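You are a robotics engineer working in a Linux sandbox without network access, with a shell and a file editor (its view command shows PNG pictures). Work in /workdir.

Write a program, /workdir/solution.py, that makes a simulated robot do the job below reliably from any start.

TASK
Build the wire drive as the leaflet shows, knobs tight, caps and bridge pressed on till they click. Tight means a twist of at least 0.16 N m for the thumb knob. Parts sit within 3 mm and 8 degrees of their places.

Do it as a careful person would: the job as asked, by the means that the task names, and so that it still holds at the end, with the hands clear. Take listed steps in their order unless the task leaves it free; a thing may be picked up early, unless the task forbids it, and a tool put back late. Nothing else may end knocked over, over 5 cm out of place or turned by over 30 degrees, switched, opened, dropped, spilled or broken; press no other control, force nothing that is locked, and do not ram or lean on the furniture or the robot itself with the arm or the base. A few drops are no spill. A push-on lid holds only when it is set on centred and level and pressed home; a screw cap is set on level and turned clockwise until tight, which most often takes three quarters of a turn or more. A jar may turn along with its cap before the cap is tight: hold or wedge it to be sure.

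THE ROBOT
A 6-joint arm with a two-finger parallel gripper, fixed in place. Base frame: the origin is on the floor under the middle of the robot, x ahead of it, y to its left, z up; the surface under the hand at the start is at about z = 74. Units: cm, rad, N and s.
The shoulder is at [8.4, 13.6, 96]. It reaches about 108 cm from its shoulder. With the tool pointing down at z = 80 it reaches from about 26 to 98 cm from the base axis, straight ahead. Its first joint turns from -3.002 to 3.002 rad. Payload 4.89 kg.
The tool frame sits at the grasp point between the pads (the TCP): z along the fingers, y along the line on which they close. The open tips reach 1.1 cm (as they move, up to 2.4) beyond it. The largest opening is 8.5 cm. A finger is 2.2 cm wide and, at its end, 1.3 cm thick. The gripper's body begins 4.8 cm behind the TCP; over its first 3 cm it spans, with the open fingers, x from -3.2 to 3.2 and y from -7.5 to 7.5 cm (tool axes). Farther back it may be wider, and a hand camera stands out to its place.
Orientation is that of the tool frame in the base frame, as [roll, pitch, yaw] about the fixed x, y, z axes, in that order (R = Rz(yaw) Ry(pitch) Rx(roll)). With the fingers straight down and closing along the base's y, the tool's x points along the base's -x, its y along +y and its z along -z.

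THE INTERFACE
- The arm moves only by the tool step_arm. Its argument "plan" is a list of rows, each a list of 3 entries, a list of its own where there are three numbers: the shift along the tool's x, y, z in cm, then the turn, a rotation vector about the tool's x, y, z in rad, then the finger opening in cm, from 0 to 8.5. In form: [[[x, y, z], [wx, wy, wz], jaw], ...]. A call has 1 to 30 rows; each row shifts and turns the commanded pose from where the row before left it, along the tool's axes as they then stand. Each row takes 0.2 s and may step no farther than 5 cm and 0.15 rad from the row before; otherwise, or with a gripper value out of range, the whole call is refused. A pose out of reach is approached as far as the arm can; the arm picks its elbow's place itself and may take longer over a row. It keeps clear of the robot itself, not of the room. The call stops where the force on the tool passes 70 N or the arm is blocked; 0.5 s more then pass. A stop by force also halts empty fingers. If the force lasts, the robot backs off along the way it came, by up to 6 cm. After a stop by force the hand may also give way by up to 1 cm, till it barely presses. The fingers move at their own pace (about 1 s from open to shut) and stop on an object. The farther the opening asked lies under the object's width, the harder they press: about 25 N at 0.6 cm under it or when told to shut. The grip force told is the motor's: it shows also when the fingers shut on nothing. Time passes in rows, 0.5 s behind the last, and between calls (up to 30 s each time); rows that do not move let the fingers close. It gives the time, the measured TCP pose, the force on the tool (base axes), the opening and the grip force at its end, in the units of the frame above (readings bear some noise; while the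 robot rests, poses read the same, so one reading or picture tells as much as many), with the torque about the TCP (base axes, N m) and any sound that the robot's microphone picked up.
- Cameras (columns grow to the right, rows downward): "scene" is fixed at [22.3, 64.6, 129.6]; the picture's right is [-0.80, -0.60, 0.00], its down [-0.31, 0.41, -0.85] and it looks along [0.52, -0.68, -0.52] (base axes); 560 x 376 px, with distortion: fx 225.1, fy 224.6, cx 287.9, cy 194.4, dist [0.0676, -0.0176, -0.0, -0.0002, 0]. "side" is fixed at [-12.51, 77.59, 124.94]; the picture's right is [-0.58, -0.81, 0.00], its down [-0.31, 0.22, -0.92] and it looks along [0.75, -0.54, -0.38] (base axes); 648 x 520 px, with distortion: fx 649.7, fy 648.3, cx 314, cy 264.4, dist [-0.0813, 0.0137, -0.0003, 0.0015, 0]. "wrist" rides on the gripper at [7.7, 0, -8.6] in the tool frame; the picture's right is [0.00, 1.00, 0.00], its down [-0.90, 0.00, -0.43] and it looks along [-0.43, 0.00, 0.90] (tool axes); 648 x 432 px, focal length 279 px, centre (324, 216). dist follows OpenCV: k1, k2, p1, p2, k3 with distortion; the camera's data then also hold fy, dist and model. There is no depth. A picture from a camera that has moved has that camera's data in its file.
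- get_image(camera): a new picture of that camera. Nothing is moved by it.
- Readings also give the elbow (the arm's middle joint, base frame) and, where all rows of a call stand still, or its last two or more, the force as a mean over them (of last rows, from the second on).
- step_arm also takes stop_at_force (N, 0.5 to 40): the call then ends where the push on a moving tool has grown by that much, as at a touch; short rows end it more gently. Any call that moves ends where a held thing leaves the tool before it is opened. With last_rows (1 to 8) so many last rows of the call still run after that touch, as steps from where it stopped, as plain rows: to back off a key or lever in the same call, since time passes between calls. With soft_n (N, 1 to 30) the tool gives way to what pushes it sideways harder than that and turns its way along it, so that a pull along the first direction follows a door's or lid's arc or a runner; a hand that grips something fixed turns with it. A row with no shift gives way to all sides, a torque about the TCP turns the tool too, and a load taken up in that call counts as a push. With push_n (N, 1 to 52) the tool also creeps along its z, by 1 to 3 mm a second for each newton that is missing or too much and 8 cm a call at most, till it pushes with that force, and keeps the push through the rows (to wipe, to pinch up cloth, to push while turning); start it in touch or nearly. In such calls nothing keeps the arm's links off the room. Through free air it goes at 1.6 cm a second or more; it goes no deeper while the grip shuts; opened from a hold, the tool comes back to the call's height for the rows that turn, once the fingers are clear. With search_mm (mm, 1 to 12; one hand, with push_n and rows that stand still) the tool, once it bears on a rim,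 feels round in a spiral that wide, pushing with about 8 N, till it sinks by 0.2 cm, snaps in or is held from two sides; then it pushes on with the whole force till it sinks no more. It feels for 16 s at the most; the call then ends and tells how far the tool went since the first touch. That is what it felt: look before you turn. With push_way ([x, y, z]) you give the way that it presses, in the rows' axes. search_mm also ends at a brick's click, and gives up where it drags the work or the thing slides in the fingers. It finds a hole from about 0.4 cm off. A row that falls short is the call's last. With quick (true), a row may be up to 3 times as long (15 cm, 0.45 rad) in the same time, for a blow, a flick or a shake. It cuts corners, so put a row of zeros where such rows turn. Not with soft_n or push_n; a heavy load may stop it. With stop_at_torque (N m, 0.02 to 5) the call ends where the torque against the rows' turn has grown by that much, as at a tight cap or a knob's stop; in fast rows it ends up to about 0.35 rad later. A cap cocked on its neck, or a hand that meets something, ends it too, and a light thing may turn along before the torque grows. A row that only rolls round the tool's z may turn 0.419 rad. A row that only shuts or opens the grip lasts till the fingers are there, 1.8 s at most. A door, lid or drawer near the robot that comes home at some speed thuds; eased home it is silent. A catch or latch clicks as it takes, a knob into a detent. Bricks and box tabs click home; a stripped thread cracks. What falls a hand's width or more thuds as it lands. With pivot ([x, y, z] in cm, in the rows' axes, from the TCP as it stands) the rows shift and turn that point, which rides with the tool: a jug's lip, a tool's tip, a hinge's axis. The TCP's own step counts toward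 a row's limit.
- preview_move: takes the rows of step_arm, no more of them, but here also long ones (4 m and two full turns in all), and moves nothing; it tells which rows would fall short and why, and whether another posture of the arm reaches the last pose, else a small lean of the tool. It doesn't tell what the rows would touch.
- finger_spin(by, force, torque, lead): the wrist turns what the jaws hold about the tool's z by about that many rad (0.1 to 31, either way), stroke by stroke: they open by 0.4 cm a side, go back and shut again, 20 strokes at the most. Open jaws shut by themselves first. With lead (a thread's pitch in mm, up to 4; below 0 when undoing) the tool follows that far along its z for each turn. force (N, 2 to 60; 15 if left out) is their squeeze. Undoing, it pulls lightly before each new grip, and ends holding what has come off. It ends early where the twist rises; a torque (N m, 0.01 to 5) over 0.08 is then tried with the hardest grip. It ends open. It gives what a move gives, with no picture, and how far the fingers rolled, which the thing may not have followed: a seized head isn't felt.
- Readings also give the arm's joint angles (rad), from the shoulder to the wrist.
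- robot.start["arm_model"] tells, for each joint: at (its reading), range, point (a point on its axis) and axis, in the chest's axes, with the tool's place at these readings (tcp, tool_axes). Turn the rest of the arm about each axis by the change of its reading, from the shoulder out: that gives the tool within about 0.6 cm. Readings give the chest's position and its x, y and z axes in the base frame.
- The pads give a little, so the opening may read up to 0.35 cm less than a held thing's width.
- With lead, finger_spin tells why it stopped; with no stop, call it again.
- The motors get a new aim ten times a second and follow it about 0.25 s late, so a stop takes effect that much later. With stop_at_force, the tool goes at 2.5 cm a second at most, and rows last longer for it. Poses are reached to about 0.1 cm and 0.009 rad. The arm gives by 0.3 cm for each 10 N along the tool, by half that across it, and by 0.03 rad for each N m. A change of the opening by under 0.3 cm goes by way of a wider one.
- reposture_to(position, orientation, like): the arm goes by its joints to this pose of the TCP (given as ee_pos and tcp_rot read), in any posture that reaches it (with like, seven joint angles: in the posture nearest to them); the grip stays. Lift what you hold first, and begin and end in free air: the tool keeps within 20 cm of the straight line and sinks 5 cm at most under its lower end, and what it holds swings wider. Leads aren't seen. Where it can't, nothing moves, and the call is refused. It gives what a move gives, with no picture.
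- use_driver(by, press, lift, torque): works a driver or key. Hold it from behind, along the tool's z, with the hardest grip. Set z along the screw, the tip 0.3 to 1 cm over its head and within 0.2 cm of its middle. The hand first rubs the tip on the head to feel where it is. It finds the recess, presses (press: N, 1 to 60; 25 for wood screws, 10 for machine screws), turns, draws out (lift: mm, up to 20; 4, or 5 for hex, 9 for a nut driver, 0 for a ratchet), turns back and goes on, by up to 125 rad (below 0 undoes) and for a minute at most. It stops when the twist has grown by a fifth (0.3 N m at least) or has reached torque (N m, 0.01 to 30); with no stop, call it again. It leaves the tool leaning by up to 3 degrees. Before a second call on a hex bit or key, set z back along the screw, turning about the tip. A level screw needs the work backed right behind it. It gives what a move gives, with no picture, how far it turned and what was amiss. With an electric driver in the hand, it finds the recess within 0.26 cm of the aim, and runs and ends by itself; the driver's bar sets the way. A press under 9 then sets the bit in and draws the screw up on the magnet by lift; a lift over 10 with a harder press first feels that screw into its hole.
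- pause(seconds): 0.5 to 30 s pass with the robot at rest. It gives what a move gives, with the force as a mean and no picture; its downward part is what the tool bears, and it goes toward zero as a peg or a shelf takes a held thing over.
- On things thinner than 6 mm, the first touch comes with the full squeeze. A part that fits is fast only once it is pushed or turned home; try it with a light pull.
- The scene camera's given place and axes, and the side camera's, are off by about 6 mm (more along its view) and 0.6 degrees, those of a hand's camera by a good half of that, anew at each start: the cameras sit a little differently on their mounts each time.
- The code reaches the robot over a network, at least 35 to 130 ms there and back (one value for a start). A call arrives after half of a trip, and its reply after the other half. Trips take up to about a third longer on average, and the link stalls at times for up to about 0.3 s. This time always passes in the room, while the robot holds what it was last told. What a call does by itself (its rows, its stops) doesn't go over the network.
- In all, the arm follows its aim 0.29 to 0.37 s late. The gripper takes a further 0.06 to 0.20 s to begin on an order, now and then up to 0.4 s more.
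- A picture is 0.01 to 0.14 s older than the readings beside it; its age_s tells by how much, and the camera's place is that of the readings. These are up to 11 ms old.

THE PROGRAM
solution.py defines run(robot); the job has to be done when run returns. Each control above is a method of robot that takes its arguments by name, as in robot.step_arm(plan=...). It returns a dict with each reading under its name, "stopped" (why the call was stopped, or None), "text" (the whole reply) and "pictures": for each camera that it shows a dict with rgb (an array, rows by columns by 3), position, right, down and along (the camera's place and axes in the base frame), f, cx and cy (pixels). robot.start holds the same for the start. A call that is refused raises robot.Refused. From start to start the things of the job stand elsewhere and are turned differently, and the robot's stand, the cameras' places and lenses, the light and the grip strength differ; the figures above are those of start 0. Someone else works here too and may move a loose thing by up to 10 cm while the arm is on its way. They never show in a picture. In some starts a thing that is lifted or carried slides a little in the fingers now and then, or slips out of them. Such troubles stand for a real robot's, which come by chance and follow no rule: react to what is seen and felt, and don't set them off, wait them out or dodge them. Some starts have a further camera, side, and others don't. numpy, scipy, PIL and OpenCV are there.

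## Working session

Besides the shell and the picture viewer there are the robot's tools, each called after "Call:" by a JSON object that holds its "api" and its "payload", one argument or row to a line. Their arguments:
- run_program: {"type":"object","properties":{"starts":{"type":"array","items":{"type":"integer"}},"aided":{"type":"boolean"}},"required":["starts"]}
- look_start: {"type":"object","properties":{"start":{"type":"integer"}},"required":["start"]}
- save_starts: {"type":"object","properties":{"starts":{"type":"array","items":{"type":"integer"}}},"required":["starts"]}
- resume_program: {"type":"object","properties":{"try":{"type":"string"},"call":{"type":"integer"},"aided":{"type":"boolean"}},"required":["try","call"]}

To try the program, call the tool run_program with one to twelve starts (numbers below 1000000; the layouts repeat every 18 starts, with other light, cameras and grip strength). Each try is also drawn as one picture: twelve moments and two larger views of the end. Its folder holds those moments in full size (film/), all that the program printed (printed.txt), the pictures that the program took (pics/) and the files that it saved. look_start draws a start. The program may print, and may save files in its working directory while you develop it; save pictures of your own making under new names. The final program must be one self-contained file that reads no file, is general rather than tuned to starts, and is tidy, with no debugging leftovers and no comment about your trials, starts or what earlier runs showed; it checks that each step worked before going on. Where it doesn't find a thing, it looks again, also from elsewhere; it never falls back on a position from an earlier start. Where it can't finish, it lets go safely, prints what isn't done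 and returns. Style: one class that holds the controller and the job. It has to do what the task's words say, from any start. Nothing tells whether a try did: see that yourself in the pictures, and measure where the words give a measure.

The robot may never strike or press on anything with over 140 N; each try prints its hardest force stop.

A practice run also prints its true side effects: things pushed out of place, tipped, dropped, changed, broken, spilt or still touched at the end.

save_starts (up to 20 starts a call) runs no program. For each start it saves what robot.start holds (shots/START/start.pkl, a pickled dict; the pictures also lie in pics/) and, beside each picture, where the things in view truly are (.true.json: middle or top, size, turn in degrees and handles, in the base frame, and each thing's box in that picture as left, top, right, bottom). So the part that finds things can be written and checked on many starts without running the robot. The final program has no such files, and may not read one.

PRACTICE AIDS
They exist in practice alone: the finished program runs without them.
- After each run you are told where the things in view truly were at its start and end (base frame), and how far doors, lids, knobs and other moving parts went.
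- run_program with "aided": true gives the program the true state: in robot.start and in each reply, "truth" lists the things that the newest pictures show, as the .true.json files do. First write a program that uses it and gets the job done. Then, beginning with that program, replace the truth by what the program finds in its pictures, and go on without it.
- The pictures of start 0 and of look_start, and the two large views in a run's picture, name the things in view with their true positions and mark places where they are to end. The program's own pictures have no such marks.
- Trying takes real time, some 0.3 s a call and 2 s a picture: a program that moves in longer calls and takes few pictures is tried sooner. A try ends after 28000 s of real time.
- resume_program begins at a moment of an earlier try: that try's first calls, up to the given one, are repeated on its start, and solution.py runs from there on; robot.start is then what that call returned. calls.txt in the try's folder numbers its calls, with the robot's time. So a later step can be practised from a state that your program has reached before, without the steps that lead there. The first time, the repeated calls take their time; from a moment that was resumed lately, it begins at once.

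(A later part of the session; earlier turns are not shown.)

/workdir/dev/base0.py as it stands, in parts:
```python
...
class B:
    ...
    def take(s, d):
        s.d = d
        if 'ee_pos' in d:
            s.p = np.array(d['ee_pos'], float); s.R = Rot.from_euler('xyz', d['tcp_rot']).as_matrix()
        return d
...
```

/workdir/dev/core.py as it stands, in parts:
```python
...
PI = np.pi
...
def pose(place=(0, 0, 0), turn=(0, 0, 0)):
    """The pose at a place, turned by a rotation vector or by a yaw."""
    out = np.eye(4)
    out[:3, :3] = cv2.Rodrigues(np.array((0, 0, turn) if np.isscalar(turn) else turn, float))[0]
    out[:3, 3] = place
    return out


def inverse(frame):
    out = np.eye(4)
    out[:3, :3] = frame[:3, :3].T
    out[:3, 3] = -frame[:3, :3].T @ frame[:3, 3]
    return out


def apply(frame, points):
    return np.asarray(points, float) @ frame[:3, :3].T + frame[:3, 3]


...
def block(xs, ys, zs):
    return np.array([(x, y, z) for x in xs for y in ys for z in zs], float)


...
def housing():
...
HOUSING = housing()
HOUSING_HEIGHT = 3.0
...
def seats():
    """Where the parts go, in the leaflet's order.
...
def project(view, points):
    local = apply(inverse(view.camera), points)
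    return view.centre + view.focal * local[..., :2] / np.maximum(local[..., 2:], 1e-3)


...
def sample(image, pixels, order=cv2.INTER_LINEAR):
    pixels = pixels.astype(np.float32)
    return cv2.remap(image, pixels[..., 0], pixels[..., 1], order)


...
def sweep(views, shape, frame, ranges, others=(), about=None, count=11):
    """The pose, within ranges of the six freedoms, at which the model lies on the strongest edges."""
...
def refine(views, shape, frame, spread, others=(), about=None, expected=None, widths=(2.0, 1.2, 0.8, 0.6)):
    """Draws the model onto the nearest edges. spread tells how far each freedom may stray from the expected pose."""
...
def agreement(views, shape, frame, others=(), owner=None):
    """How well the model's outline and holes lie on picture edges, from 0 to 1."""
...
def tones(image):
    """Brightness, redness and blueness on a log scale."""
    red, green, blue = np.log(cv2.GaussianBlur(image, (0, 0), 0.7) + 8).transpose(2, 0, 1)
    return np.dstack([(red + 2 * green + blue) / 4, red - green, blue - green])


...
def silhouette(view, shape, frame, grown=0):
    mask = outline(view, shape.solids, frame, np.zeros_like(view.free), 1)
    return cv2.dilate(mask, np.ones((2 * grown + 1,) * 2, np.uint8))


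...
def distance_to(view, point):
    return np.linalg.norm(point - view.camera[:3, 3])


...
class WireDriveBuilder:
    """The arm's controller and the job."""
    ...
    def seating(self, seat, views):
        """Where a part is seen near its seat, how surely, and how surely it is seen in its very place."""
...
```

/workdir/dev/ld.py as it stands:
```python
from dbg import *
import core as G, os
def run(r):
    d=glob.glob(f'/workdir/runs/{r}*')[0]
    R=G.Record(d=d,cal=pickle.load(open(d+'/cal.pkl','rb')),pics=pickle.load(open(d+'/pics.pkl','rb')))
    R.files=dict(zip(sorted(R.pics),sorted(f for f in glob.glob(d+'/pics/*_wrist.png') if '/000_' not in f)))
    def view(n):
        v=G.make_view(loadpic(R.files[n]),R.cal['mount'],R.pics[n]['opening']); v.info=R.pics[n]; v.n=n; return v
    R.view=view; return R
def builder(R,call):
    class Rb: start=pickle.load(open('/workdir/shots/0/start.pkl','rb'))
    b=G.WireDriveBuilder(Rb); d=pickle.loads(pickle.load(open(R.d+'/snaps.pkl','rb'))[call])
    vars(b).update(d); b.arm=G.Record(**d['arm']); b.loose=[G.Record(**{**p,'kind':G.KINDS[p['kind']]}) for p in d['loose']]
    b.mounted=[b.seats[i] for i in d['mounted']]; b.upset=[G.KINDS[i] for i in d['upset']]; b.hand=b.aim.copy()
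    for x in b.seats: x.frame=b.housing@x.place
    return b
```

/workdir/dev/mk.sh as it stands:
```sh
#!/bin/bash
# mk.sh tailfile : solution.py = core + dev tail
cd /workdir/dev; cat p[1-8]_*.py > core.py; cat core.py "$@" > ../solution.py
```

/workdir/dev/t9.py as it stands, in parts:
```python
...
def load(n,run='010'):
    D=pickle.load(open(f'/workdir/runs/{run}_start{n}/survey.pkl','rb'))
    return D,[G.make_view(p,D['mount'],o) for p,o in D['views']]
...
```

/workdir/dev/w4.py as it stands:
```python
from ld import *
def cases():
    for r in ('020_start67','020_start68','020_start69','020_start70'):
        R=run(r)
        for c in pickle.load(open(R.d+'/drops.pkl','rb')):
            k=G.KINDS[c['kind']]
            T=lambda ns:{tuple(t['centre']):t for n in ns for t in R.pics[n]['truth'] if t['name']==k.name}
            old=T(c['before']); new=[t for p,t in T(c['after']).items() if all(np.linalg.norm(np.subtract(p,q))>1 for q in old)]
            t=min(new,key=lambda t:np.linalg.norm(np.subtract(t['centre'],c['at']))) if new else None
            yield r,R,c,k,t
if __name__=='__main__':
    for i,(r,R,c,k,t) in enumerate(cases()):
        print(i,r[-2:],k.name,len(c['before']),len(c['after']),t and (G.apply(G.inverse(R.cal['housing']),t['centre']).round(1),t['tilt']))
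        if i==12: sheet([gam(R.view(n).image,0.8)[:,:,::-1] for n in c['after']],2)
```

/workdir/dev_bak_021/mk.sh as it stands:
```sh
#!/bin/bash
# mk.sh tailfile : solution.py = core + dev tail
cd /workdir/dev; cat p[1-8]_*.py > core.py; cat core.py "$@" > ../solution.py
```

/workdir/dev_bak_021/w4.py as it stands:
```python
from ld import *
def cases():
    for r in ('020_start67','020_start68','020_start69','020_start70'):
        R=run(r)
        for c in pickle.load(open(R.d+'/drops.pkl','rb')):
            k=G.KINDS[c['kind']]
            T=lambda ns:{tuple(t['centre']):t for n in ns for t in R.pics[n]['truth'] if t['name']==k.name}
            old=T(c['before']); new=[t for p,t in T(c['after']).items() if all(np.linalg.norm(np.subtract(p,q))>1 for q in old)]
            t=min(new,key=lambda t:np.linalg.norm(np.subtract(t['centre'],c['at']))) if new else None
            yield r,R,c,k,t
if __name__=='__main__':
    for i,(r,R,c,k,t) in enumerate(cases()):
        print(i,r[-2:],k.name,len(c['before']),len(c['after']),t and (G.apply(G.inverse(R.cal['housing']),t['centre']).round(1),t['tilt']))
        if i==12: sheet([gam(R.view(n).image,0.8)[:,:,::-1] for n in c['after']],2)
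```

View /workdir/b.png

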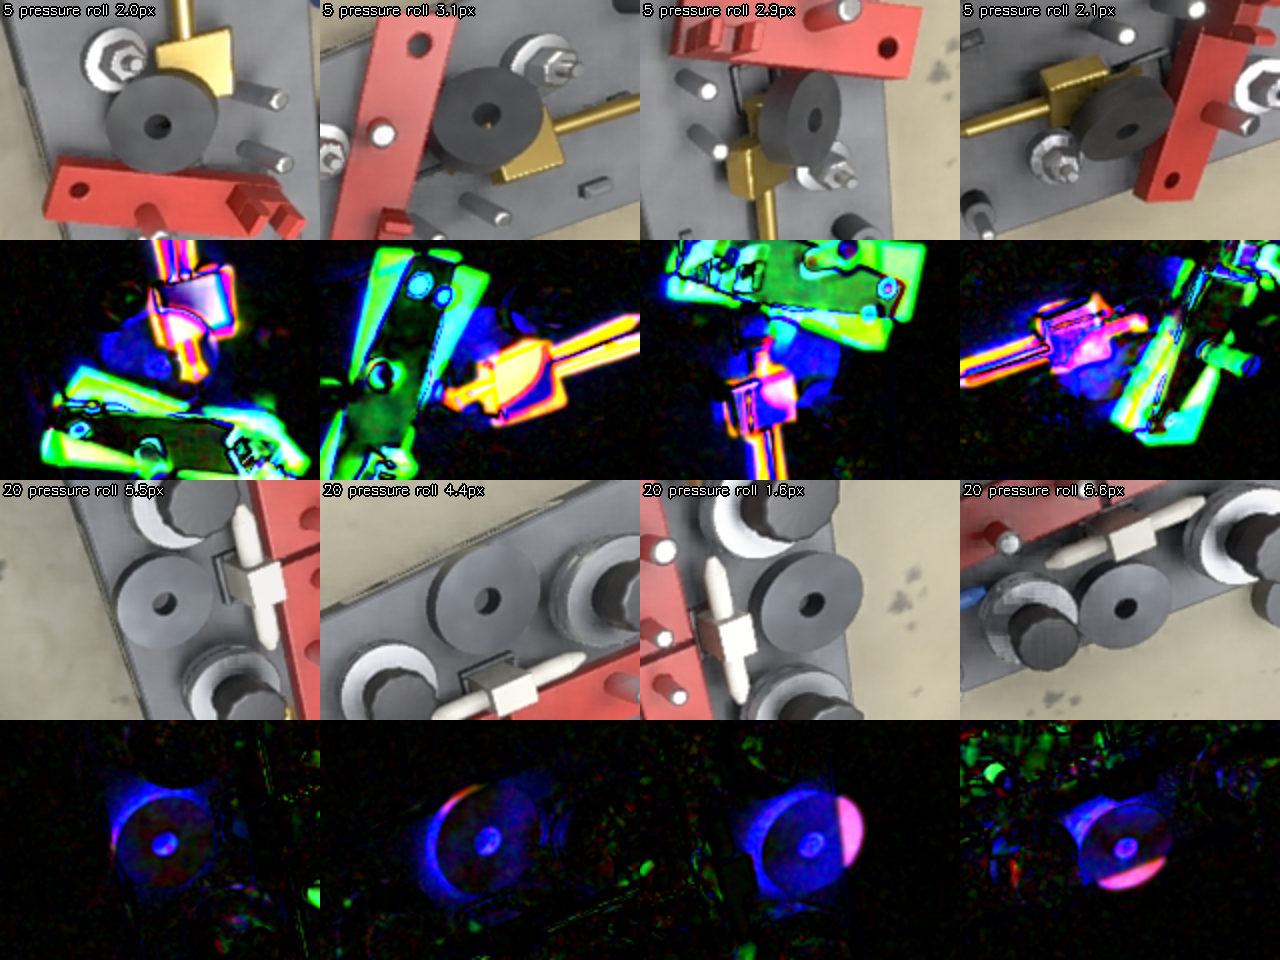

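View /workdir/a.png

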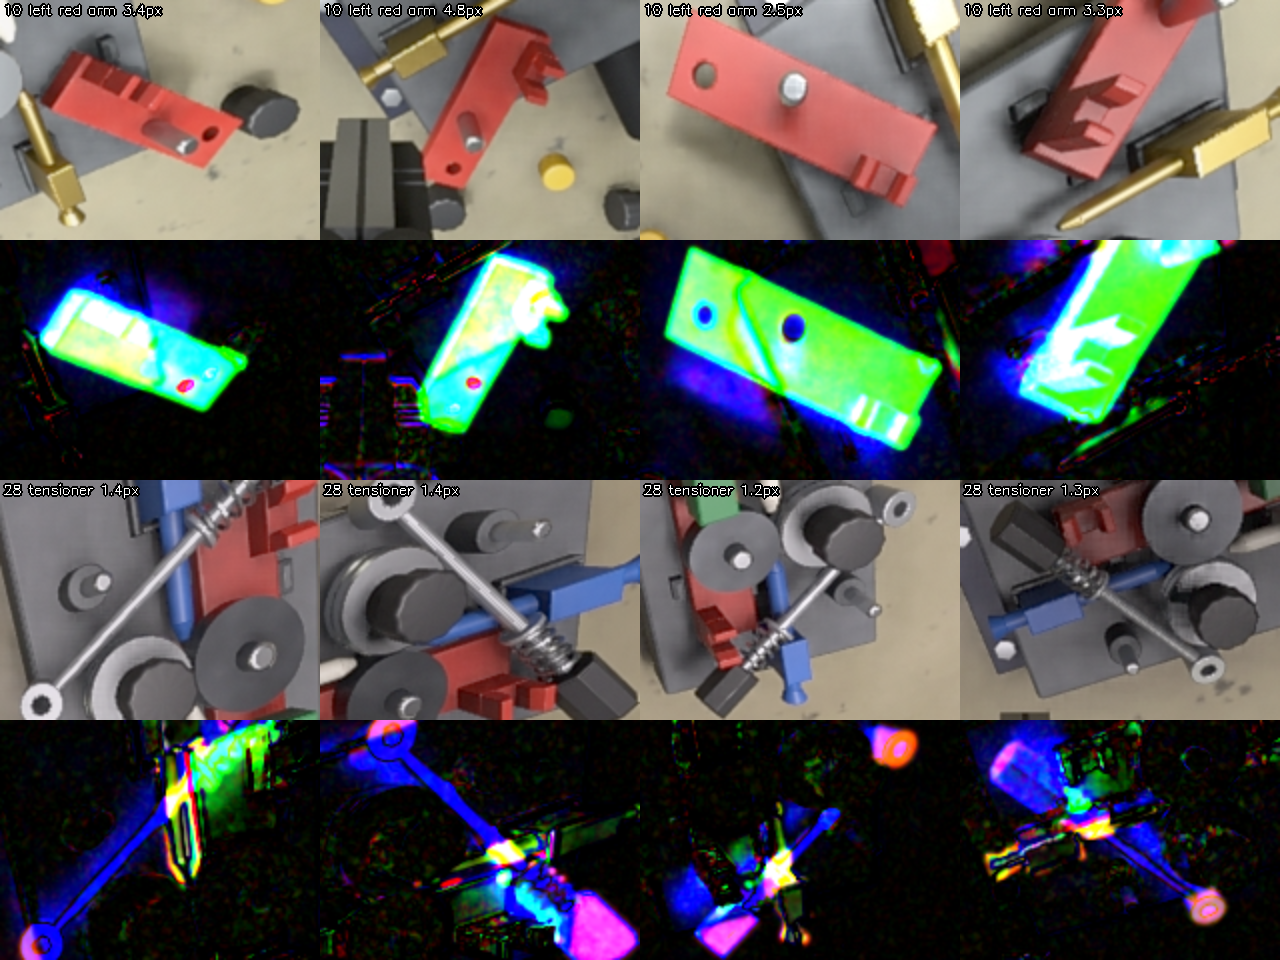

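```bash
cd /workdir/dev; cat > p2b_fallen.py <<'EOF'


def mark_changes(earlier, later, housing):
    """Notes in later pictures how surely each pixel differs from the earlier picture from the same place."""
    corners = apply(housing, block((-12, 12), (-5, 5), (0.5,)))
    cross = cv2.getStructuringElement(cv2.MORPH_CROSS, (3, 3))
    for new in later:
        old = min(earlier, key=lambda view: distance_to(view, new.camera[:3, 3]))
        warp = cv2.getPerspectiveTransform(*(project(view, corners).astype(np.float32) for view in (old, new)))
        before, now = cv2.warpPerspective(tones(old.image), warp, new.free.shape[::-1]), tones(new.image)
        now -= np.median((now - before)[new.free > 0], axis=0)
        change = np.maximum(now - cv2.dilate(before, cross), cv2.erode(before, cross) - now).clip(0)
        change = (np.linalg.norm(change * np.float32((1, 2, 2)), axis=2) - 0.02).clip(0)
        new.changed = change / (change + 0.1)


def changed_space(views, origin, cell):
    """For each cell of a grid round the housing, how surely all pictures show a change there."""
    points = apply(origin, cell * np.indices((240, 160, 50)).reshape(3, 240, -1).transpose(1, 2, 0))
    total, count = 0, 0.3
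    for view in views:
        pixels = project(view, points)
        seen = sample(view.free, pixels, cv2.INTER_NEAREST)
        total, count = total + seen * sample(view.changed, pixels), count + seen
    return points.reshape(240, 160, 50, 3), ((total / count) ** 2).reshape(240, 160, 50)


def apart(kind, one, other):
    """How far two poses of a part are from each other."""
    probes = block((0,), (0,), (0, 1.5)) if kind.symmetry > 2 else kind.corners
    return np.linalg.norm(apply(one, probes) - apply(other, probes), axis=1).max()


def filling_poses(views, kind, housing):
    """Poses on or against the housing, any way up, in which a part best fills what has changed."""
    cell, origin, chance = 0.2, housing @ pose((-24, -15, -HOUSING_HEIGHT - 0.2)), np.random.default_rng(0)
    points, filled = changed_space(views, origin, cell)
    local = apply(inverse(housing), points)
    filled[(np.abs(local) < (13.2, 5.4, 9)).all(-1) & (local[..., 2] < -0.2) | (local[..., 2] < -HOUSING_HEIGHT - 0.1)] = -1
    odds = (filled.clip(0) * (local[..., 2] > -1.6) * (filled > 0.04)).ravel() + 1e-9
    places = np.transpose(np.unravel_index(chance.choice(odds.size, 2000, p=odds / odds.sum()), filled.shape))
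    turns, merits = Rotation.random(len(places), chance).as_matrix(), np.full(len(places), -9.0)
    probes = (chance.permutation(kind.points)[:80] - kind.middle) / cell
    for step in np.geomspace(1.5, 0.05, 300):
        moved = places + chance.normal(0, step / cell / 3, places.shape)
        turned = Rotation.from_rotvec(chance.normal(0, step / kind.radius, places.shape) * 2).as_matrix() @ turns
        cells = np.rint(moved[..., None] + turned @ probes.T).astype(int).transpose(1, 0, 2)
        tried = filled.take(np.ravel_multi_index(cells, filled.shape, "clip")).mean(1)
        places = np.where((tried > merits)[:, None], moved, places)
        turns, merits = np.where((tried > merits)[:, None, None], turned, turns), np.maximum(tried, merits)
    kept = []
    for index in np.argsort(-merits):
        frame = pose(cell * places[index])
        frame[:3, :3] = turns[index]
        frame = origin @ frame @ pose(-kind.middle)
        near = [other for other in kept if np.linalg.norm((other - frame) @ np.r_[kind.middle, 1]) < 2]
        if len(kept) < 30 and len(near) < 8 and all(apart(kind, frame, other) > 0.6 for other in near):
            kept.append(frame)
    return kept


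def fit_freely(views, kind, frames, others):
    """The best fit of a part to the edges in pictures, begun from several poses, in all six freedoms."""
    turn, fits = 0.4 / kind.radius, []
    for frame in frames:
        frame = sweep(views, kind, frame, (0.4, 0.4, 0.4, turn, turn, turn), count=5)
        frame = refine(views, kind, frame, (1, 1, 1, 0.3, 0.3, 0.3), widths=(3, 2, 1.2))
        fits.append(refine(views, kind, frame, (1, 1, 1, 0.3, 0.3, 0.3), others, widths=(0.8, 0.6)))
    return max(fits, key=lambda fit: agreement(views, kind, fit, others))


def turned_over(kind, frame):
    """A pose, and those that look much like it."""
    turns = [(0, PI, 0), (0, 0, PI)] + [(turn, 0, 0) for turn in np.arange(8) * PI / 4]
    return [frame @ pose(kind.middle, turn) @ pose(-kind.middle) for turn in turns]
EOF
sed -i 's/cat p\[1-8\]_\*.py/cat p1_*.py p2_*.py p2b_*.py p[3-8]_*.py/' mk.sh; cat mk.sh; bash mk.sh tail_log.py
cat > w6.py <<'EOF'
from w4 import *
from core import *
import time
def centre(k,f): return apply(f,(k.corners.min(0)+k.corners.max(0))/2)
if __name__=='__main__':
  want=[int(a) for a in sys.argv[1:]] or [1,4,5,6,7,10,11,13,14,15,16,17,20,24,25,26,28,29]
  ims=[]
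  for i,(r,R,c,k,t) in enumerate(cases()):
    if i not in want: continue
    t0=time.time()
    H=R.cal['housing']; old=[R.view(n) for n in c['before']]; new=[R.view(n) for n in c['after']]
    S=seats(); others=[(HOUSING,H)]+[(S[j].kind,H@S[j].place) for j in c['mounted']]
    mark_changes(old,new,H); frames=filling_poses(new,k,H); t1=time.time()
    d=[np.linalg.norm(centre(k,f)-t['centre']) for f in frames]
    f1=fit_freely(new,k,frames,others); t2=time.time(); f2=fit_freely(new,k,turned_over(k,f1),others)
    ch=lambda f:np.mean([v.changed[silhouette(v,k,f)*v.free>0].mean() if (silhouette(v,k,f)*v.free).any() else 0 for v in new])
    print(i,k.name,'tilt',t['tilt'],f'nearest start #{np.argmin(d)} {min(d):.1f} t {t1-t0:.1f} {t2-t1:.1f} {time.time()-t2:.1f}',' | '.join(f'ag{agreement(new,k,f,others):.2f} ch{ch(f):.2f} err{np.linalg.norm(centre(k,f)-t["centre"]):.2f} tilt{np.degrees(np.arccos(f[2,2])):.0f}' for f in (f1,f2)),flush=True)
EOF
export OMP_NUM_THREADS=1; (python w6.py 1 4 5 6 7 10 11 13 14 0 2 3 8 9 > o1.txt &  python w6.py 15 16 17 20 24 25 26 28 29 12 18 19 22 27 > o2.txt; wait); cat o1.txt o2.txt
```

```text
#!/bin/bash
# mk.sh tailfile : solution.py = core + dev tail
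cd /workdir/dev; cat p1_*.py p2_*.py p2b_*.py p[3-8]_*.py > core.py; cat core.py "$@" > ../solution.py
0 inlet guide tilt 0 nearest start #1 0.1 t 7.8 13.9 5.4 ag0.87 ch0.93 err0.16 tilt0 | ag0.87 ch0.93 err0.16 tilt0
1 outlet guide tilt 85 nearest start #0 0.1 t 7.2 11.1 6.0 ag0.84 ch0.92 err0.19 tilt86 | ag0.84 ch0.92 err0.18 tilt86
2 drive roll tilt 0 nearest start #8 0.9 t 7.8 3.8 1.3 ag0.62 ch0.42 err0.51 tilt33 | ag0.91 ch0.42 err0.16 tilt2
3 thumb knob tilt 95 nearest start #7 0.1 t 6.1 6.4 2.0 ag0.89 ch0.67 err0.08 tilt95 | ag0.90 ch0.67 err0.08 tilt95
4 right red arm tilt 18 nearest start #3 0.6 t 6.3 20.4 7.3 ag0.87 ch0.94 err0.17 tilt18 | ag0.87 ch0.94 err0.17 tilt18
5 pressure roll tilt 34 nearest start #2 0.1 t 5.8 8.0 2.9 ag0.87 ch0.80 err0.15 tilt147 | ag0.86 ch0.80 err0.14 tilt33
6 yellow cap tilt 0 nearest start #5 0.0 t 5.7 6.3 2.3 ag0.89 ch0.92 err0.03 tilt1 | ag0.89 ch0.92 err0.03 tilt1
7 tensioner tilt 31 nearest start #11 0.2 t 6.6 17.1 5.3 ag0.58 ch0.70 err0.90 tilt99 | ag0.75 ch0.71 err0.19 tilt35
8 thumb knob tilt 0 nearest start #0 0.1 t 6.4 3.7 1.7 ag0.88 ch0.44 err0.06 tilt1 | ag0.87 ch0.44 err0.09 tilt2
9 thumb knob tilt 79 nearest start #7 0.4 t 6.3 3.9 1.8 ag0.87 ch0.63 err0.03 tilt82 | ag0.86 ch0.63 err0.03 tilt81
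10 left red arm tilt 6 nearest start #2 0.4 t 6.2 20.0 7.4 ag0.87 ch0.94 err0.07 tilt6 | ag0.87 ch0.94 err0.07 tilt6
11 right red arm tilt 15 nearest start #7 1.2 t 6.9 14.0 4.6 ag0.44 ch0.59 err0.84 tilt9 | ag0.70 ch0.56 err2.90 tilt172
13 pressure roll tilt 180 nearest start #16 0.1 t 5.6 8.7 2.9 ag0.88 ch0.70 err0.03 tilt179 | ag0.88 ch0.70 err0.03 tilt0
14 pressure roll tilt 0 nearest start #1 0.2 t 5.2 8.7 3.3 ag0.79 ch0.73 err0.06 tilt179 | ag0.78 ch0.73 err0.06 tilt179
12 green bridge tilt 90 nearest start #0 0.2 t 8.1 7.7 2.5 ag0.80 ch0.69 err0.05 tilt10 | ag0.93 ch0.69 err0.05 tilt92
15 yellow cap tilt 180 nearest start #0 0.0 t 5.7 4.9 2.6 ag0.90 ch0.95 err0.11 tilt179 | ag0.89 ch0.95 err0.12 tilt179
16 yellow cap tilt 0 nearest start #6 0.1 t 6.1 7.3 2.9 ag0.82 ch0.93 err0.08 tilt1 | ag0.82 ch0.93 err0.08 tilt4
17 tensioner tilt 7 nearest start #3 0.3 t 7.5 19.8 5.9 ag0.78 ch0.76 err0.04 tilt6 | ag0.79 ch0.76 err0.05 tilt7
18 tensioner tilt 178 nearest start #28 1.2 t 7.4 6.2 2.8 ag0.45 ch0.38 err0.67 tilt32 | ag0.58 ch0.43 err0.70 tilt131
19 green bridge tilt 180 nearest start #4 6.4 t 6.8 2.8 0.8 ag0.89 ch0.23 err8.51 tilt82 | ag0.93 ch0.23 err8.25 tilt82
20 pressure roll tilt 0 nearest start #19 0.0 t 6.4 6.7 3.0 ag0.88 ch0.56 err0.14 tilt1 | ag0.88 ch0.56 err0.14 tilt1
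22 yellow cap tilt 90 nearest start #9 10.6 t 6.3 4.2 0.7 ag0.43 ch0.14 err9.31 tilt108 | ag0.48 ch0.16 err8.63 tilt112
24 tensioner tilt 19 nearest start #20 0.2 t 6.5 15.0 6.2 ag0.67 ch0.75 err0.45 tilt21 | ag0.80 ch0.77 err0.15 tilt18
25 tensioner tilt 56 nearest start #6 0.3 t 6.2 21.3 6.7 ag0.81 ch0.84 err0.13 tilt57 | ag0.81 ch0.84 err0.12 tilt57
26 yellow cap tilt 90 nearest start #0 0.0 t 5.8 4.5 3.4 ag0.80 ch0.94 err0.14 tilt89 | ag0.85 ch0.95 err0.11 tilt89
27 yellow cap tilt 90 nearest start #2 0.1 t 6.2 4.9 2.3 ag0.88 ch0.93 err0.07 tilt88 | ag0.88 ch0.93 err0.07 tilt88
28 tensioner tilt 13 nearest start #16 0.1 t 6.9 16.4 6.7 ag0.74 ch0.76 err0.08 tilt13 | ag0.77 ch0.76 err0.06 tilt13
29 tensioner tilt 50 nearest start #7 0.2 t 6.8 11.7 5.1 ag0.79 ch0.73 err0.23 tilt49 | ag0.80 ch0.73 err0.17 tilt48
```

```bash
cd /workdir/dev; cat > w7.py <<'EOF'
from w4 import *
from core import *
def centre(k,f): return apply(f,(k.corners.min(0)+k.corners.max(0))/2)
class Rb: start=pickle.load(open('/workdir/shots/0/start.pkl','rb'))
for i,(r,R,c,k,t) in enumerate(cases()):
    if not c['mounted']: continue
    b=WireDriveBuilder(Rb); b.housing=R.cal['housing']
    for s in b.seats: s.frame=b.housing@s.place
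    new=[R.view(n) for n in c['after']]; T=[x for n in c['after'] for x in R.pics[n]['truth']]
    out=[]
    for j in range({'68':5,'69':9,'70':12}[r[-2:]]):
        if j>2 and i not in (8,19,26): continue
        s=b.seats[j]; b.mounted=[b.seats[x] for x in range({'68':5,'69':9,'70':12}[r[-2:]]) if x!=j]
        seen=b.seating(s,new); ce=centre(s.kind,s.frame)
        tt=min((x for x in T if x['name']==s.kind.name),key=lambda x:np.linalg.norm(x['centre']-ce))
        out.append(f"{s.kind.name[:6]} off{seen.off:.2f} m{seen.mark:.2f} h{seen.home:.2f} T{np.linalg.norm(tt['centre']-ce):.1f}/{tt['tilt']}/{tt['yaw']%180-90:.0f}")
    print(i,' | '.join(out))
EOF
python w7.py
```

```text
8 inlet  off0.03 m0.79 h0.79 T0.0/0/0 | middle off0.03 m0.82 h0.83 T0.0/0/0 | outlet off0.07 m0.77 h0.75 T0.0/0/1 | drive  off0.04 m0.77 h0.76 T0.1/0/1 | drive  off0.06 m0.79 h0.77 T0.1/0/-60
9 inlet  off0.04 m0.79 h0.79 T0.0/0/0 | middle off0.05 m0.83 h0.84 T0.0/0/0 | outlet off0.08 m0.80 h0.79 T0.0/0/1
10 inlet  off0.04 m0.81 h0.81 T0.0/0/0 | middle off0.04 m0.83 h0.83 T0.0/0/0 | outlet off0.08 m0.78 h0.67 T0.0/0/2
11 inlet  off0.04 m0.78 h0.78 T0.0/0/0 | middle off0.04 m0.83 h0.83 T0.0/0/0 | outlet off0.08 m0.77 h0.62 T0.0/0/2
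12 inlet  off0.04 m0.78 h0.78 T0.0/0/0 | middle off0.02 m0.81 h0.81 T0.0/0/0 | outlet off0.10 m0.77 h0.64 T0.0/0/2
13 inlet  off0.05 m0.77 h0.77 T0.0/0/0 | middle off0.32 m0.37 h0.36 T2.3/98/-54 | outlet off0.08 m0.77 h0.65 T0.0/0/2
14 inlet  off0.03 m0.76 h0.77 T0.0/0/0 | middle off1.15 m0.20 h0.15 T4.8/90/-69 | outlet off0.08 m0.78 h0.64 T0.0/0/2
15 inlet  off0.03 m0.78 h0.78 T0.0/0/0 | middle off1.10 m0.20 h0.14 T4.8/90/-69 | outlet off0.09 m0.80 h0.65 T0.0/0/2
16 inlet  off0.04 m0.77 h0.77 T0.0/0/0 | middle off1.07 m0.20 h0.14 T4.8/90/-69 | outlet off0.09 m0.77 h0.65 T0.0/0/2
17 inlet  off0.31 m0.61 h0.51 T0.1/18/-3 | middle off1.16 m0.20 h0.15 T4.8/90/-69 | outlet off0.08 m0.79 h0.65 T0.0/0/2
18 inlet  off0.31 m0.58 h0.49 T0.1/18/-3 | middle off1.11 m0.21 h0.14 T4.8/90/-69 | outlet off0.08 m0.78 h0.65 T0.0/0/2
19 inlet  off0.03 m0.80 h0.80 T0.1/0/0 | middle off0.05 m0.84 h0.84 T0.1/0/0 | outlet off0.03 m0.85 h0.85 T0.1/0/0 | drive  off0.07 m0.77 h0.80 T0.1/0/0 | drive  off0.03 m0.76 h0.76 T0.1/0/0 | thumb  off0.02 m0.84 h0.84 T0.1/0/47 | thumb  off0.04 m0.82 h0.80 T0.0/0/-23 | left r off0.03 m0.85 h0.85 T0.1/0/0 | right  off0.03 m0.83 h0.83 T0.1/0/0
20 inlet  off0.04 m0.81 h0.81 T0.1/0/0 | middle off0.03 m0.84 h0.84 T0.1/0/0 | outlet off0.04 m0.85 h0.85 T0.1/0/0
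21 inlet  off0.02 m0.81 h0.80 T0.1/0/0 | middle off0.03 m0.84 h0.84 T0.1/0/0 | outlet off0.03 m0.86 h0.85 T0.1/0/0
22 inlet  off0.01 m0.82 h0.82 T0.1/0/0 | middle off0.03 m0.83 h0.83 T0.1/0/0 | outlet off0.05 m0.83 h0.83 T0.1/0/0
23 inlet  off0.04 m0.81 h0.80 T0.1/0/0 | middle off0.04 m0.85 h0.85 T0.1/0/0 | outlet off0.05 m0.83 h0.84 T0.1/0/0
24 inlet  off0.05 m0.81 h0.81 T0.1/0/0 | middle off0.05 m0.86 h0.86 T0.1/0/0 | outlet off0.07 m0.77 h0.77 T0.1/0/0
25 inlet  off0.05 m0.81 h0.81 T0.1/0/0 | middle off0.04 m0.86 h0.86 T0.1/0/0 | outlet off0.06 m0.77 h0.77 T0.1/0/0
26 inlet  off0.04 m0.85 h0.84 T0.1/0/0 | middle off0.05 m0.84 h0.85 T0.1/0/0 | outlet off0.08 m0.76 h0.76 T0.1/0/0 | drive  off0.07 m0.71 h0.75 T0.0/0/-2 | drive  off0.04 m0.71 h0.71 T0.0/0/60 | thumb  off0.06 m0.83 h0.81 T0.1/0/82 | thumb  off0.07 m0.85 h0.80 T0.1/0/-26 | left r off0.07 m0.80 h0.80 T0.1/0/1 | right  off0.08 m0.79 h0.76 T0.1/0/1 | green  off0.04 m0.82 h0.83 T0.1/0/0 | pressu off0.11 m0.86 h0.88 T0.0/0/41 | pressu off0.06 m0.89 h0.91 T0.1/0/65
27 inlet  off0.04 m0.82 h0.82 T0.1/0/0 | middle off0.05 m0.83 h0.83 T0.1/0/0 | outlet off0.08 m0.70 h0.75 T0.1/0/0
28 inlet  off0.08 m0.76 h0.70 T0.1/4/1 | middle off0.06 m0.80 h0.80 T0.1/0/0 | outlet off0.11 m0.72 h0.73 T0.1/0/0
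29 inlet  off0.07 m0.78 h0.69 T0.1/4/1 | middle off0.04 m0.81 h0.82 T0.1/0/0 | outlet off0.13 m0.76 h0.75 T0.1/0/0
```

```bash
cd /workdir/dev; cat > w8.py <<'EOF'
from w4 import *
from core import *
S=seats()
for i,(r,R,c,k,t) in enumerate(cases()):
    if i not in (8,19,26): continue
    H=R.cal['housing']; new=[R.view(n) for n in c['before']]
    for j in range({'68':5,'69':9,'70':12}[r[-2:]]):
        s=S[j]; others=[(HOUSING,H)]+[(S[x].kind,H@S[x].place) for x in range(j)]; out=[]
        for d in (np.eye(4),pose((0,0,-.15)),pose((0,0,-.25)),pose((0,0,-.35)),pose(turn=(0.14,0,0)),pose(turn=(0,0.07,0)),pose(turn=0.06)):
            f=H@s.place@d
            home=refine(new,s.kind,f,(0.03,0.03,0.03,0.003,0.003,0.005),others,f)
            home2=refine(new,s.kind,f,(0.03,0.03,0.015,0.002,0.002,0.005),others,f)
            out.append(f'{agreement(new,s.kind,home,others):.2f}/{agreement(new,s.kind,home2,others):.2f}')
        print(i,s.kind.name[:8].ljust(8),*out)
EOF
python w8.py
```

```text
8 inlet gu 0.81/0.81 0.78/0.72 0.73/0.56 0.54/0.42 0.49/0.49 0.63/0.61 0.55/0.55
8 middle g 0.84/0.84 0.79/0.73 0.76/0.54 0.64/0.44 0.52/0.52 0.72/0.71 0.64/0.63
8 outlet g 0.82/0.82 0.81/0.79 0.73/0.69 0.62/0.59 0.50/0.49 0.62/0.62 0.55/0.54
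8 drive ro 0.78/0.78 0.79/0.76 0.73/0.69 0.61/0.58 0.76/0.76 0.77/0.77 0.78/0.78
8 drive ro 0.81/0.80 0.84/0.82 0.81/0.70 0.69/0.53 0.78/0.76 0.83/0.81 0.81/0.78
19 inlet gu 0.77/0.77 0.74/0.66 0.64/0.55 0.52/0.49 0.48/0.46 0.58/0.57 0.61/0.61
19 middle g 0.83/0.83 0.80/0.71 0.76/0.49 0.65/0.42 0.52/0.52 0.69/0.68 0.67/0.67
19 outlet g 0.84/0.84 0.83/0.78 0.72/0.67 0.57/0.57 0.52/0.52 0.68/0.68 0.60/0.59
19 drive ro 0.63/0.63 0.60/0.59 0.58/0.58 0.59/0.58 0.57/0.57 0.63/0.64 0.63/0.63
19 drive ro 0.61/0.61 0.62/0.62 0.58/0.58 0.56/0.56 0.61/0.60 0.65/0.63 0.61/0.61
19 thumb kn 0.83/0.82 0.82/0.78 0.72/0.70 0.71/0.70 0.59/0.59 0.75/0.75 0.82/0.81
19 thumb kn 0.83/0.82 0.83/0.80 0.75/0.74 0.73/0.73 0.64/0.64 0.77/0.77 0.82/0.82
19 left red 0.86/0.86 0.86/0.83 0.83/0.72 0.72/0.59 0.67/0.66 0.65/0.60 0.58/0.58
19 right re 0.87/0.86 0.86/0.84 0.84/0.79 0.79/0.64 0.65/0.65 0.60/0.59 0.55/0.55
26 inlet gu 0.77/0.77 0.75/0.69 0.69/0.52 0.48/0.45 0.47/0.46 0.60/0.59 0.59/0.59
26 middle g 0.78/0.79 0.77/0.71 0.72/0.59 0.61/0.52 0.66/0.66 0.67/0.66 0.63/0.63
26 outlet g 0.76/0.75 0.76/0.75 0.70/0.66 0.62/0.61 0.54/0.56 0.64/0.64 0.57/0.55
26 drive ro 0.54/0.56 0.54/0.54 0.57/0.57 0.59/0.60 0.53/0.54 0.53/0.53 0.53/0.53
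26 drive ro 0.56/0.56 0.57/0.57 0.56/0.55 0.54/0.55 0.56/0.57 0.58/0.58 0.57/0.56
26 thumb kn 0.77/0.76 0.76/0.73 0.69/0.69 0.69/0.69 0.61/0.60 0.72/0.72 0.77/0.75
26 thumb kn 0.77/0.76 0.81/0.81 0.76/0.73 0.74/0.72 0.58/0.58 0.72/0.68 0.76/0.75
26 left red 0.63/0.63 0.62/0.60 0.57/0.54 0.51/0.50 0.50/0.50 0.49/0.48 0.48/0.48
26 right re 0.65/0.65 0.65/0.63 0.60/0.58 0.53/0.52 0.44/0.44 0.44/0.44 0.48/0.48
26 green br 0.84/0.84 0.82/0.79 0.76/0.64 0.60/0.57 0.71/0.71 0.82/0.82 0.74/0.74
26 pressure 0.81/0.80 0.78/0.75 0.67/0.61 0.54/0.50 0.72/0.72 0.76/0.75 0.80/0.80
26 pressure 0.84/0.85 0.78/0.74 0.67/0.59 0.51/0.45 0.71/0.71 0.82/0.82 0.85/0.85
```

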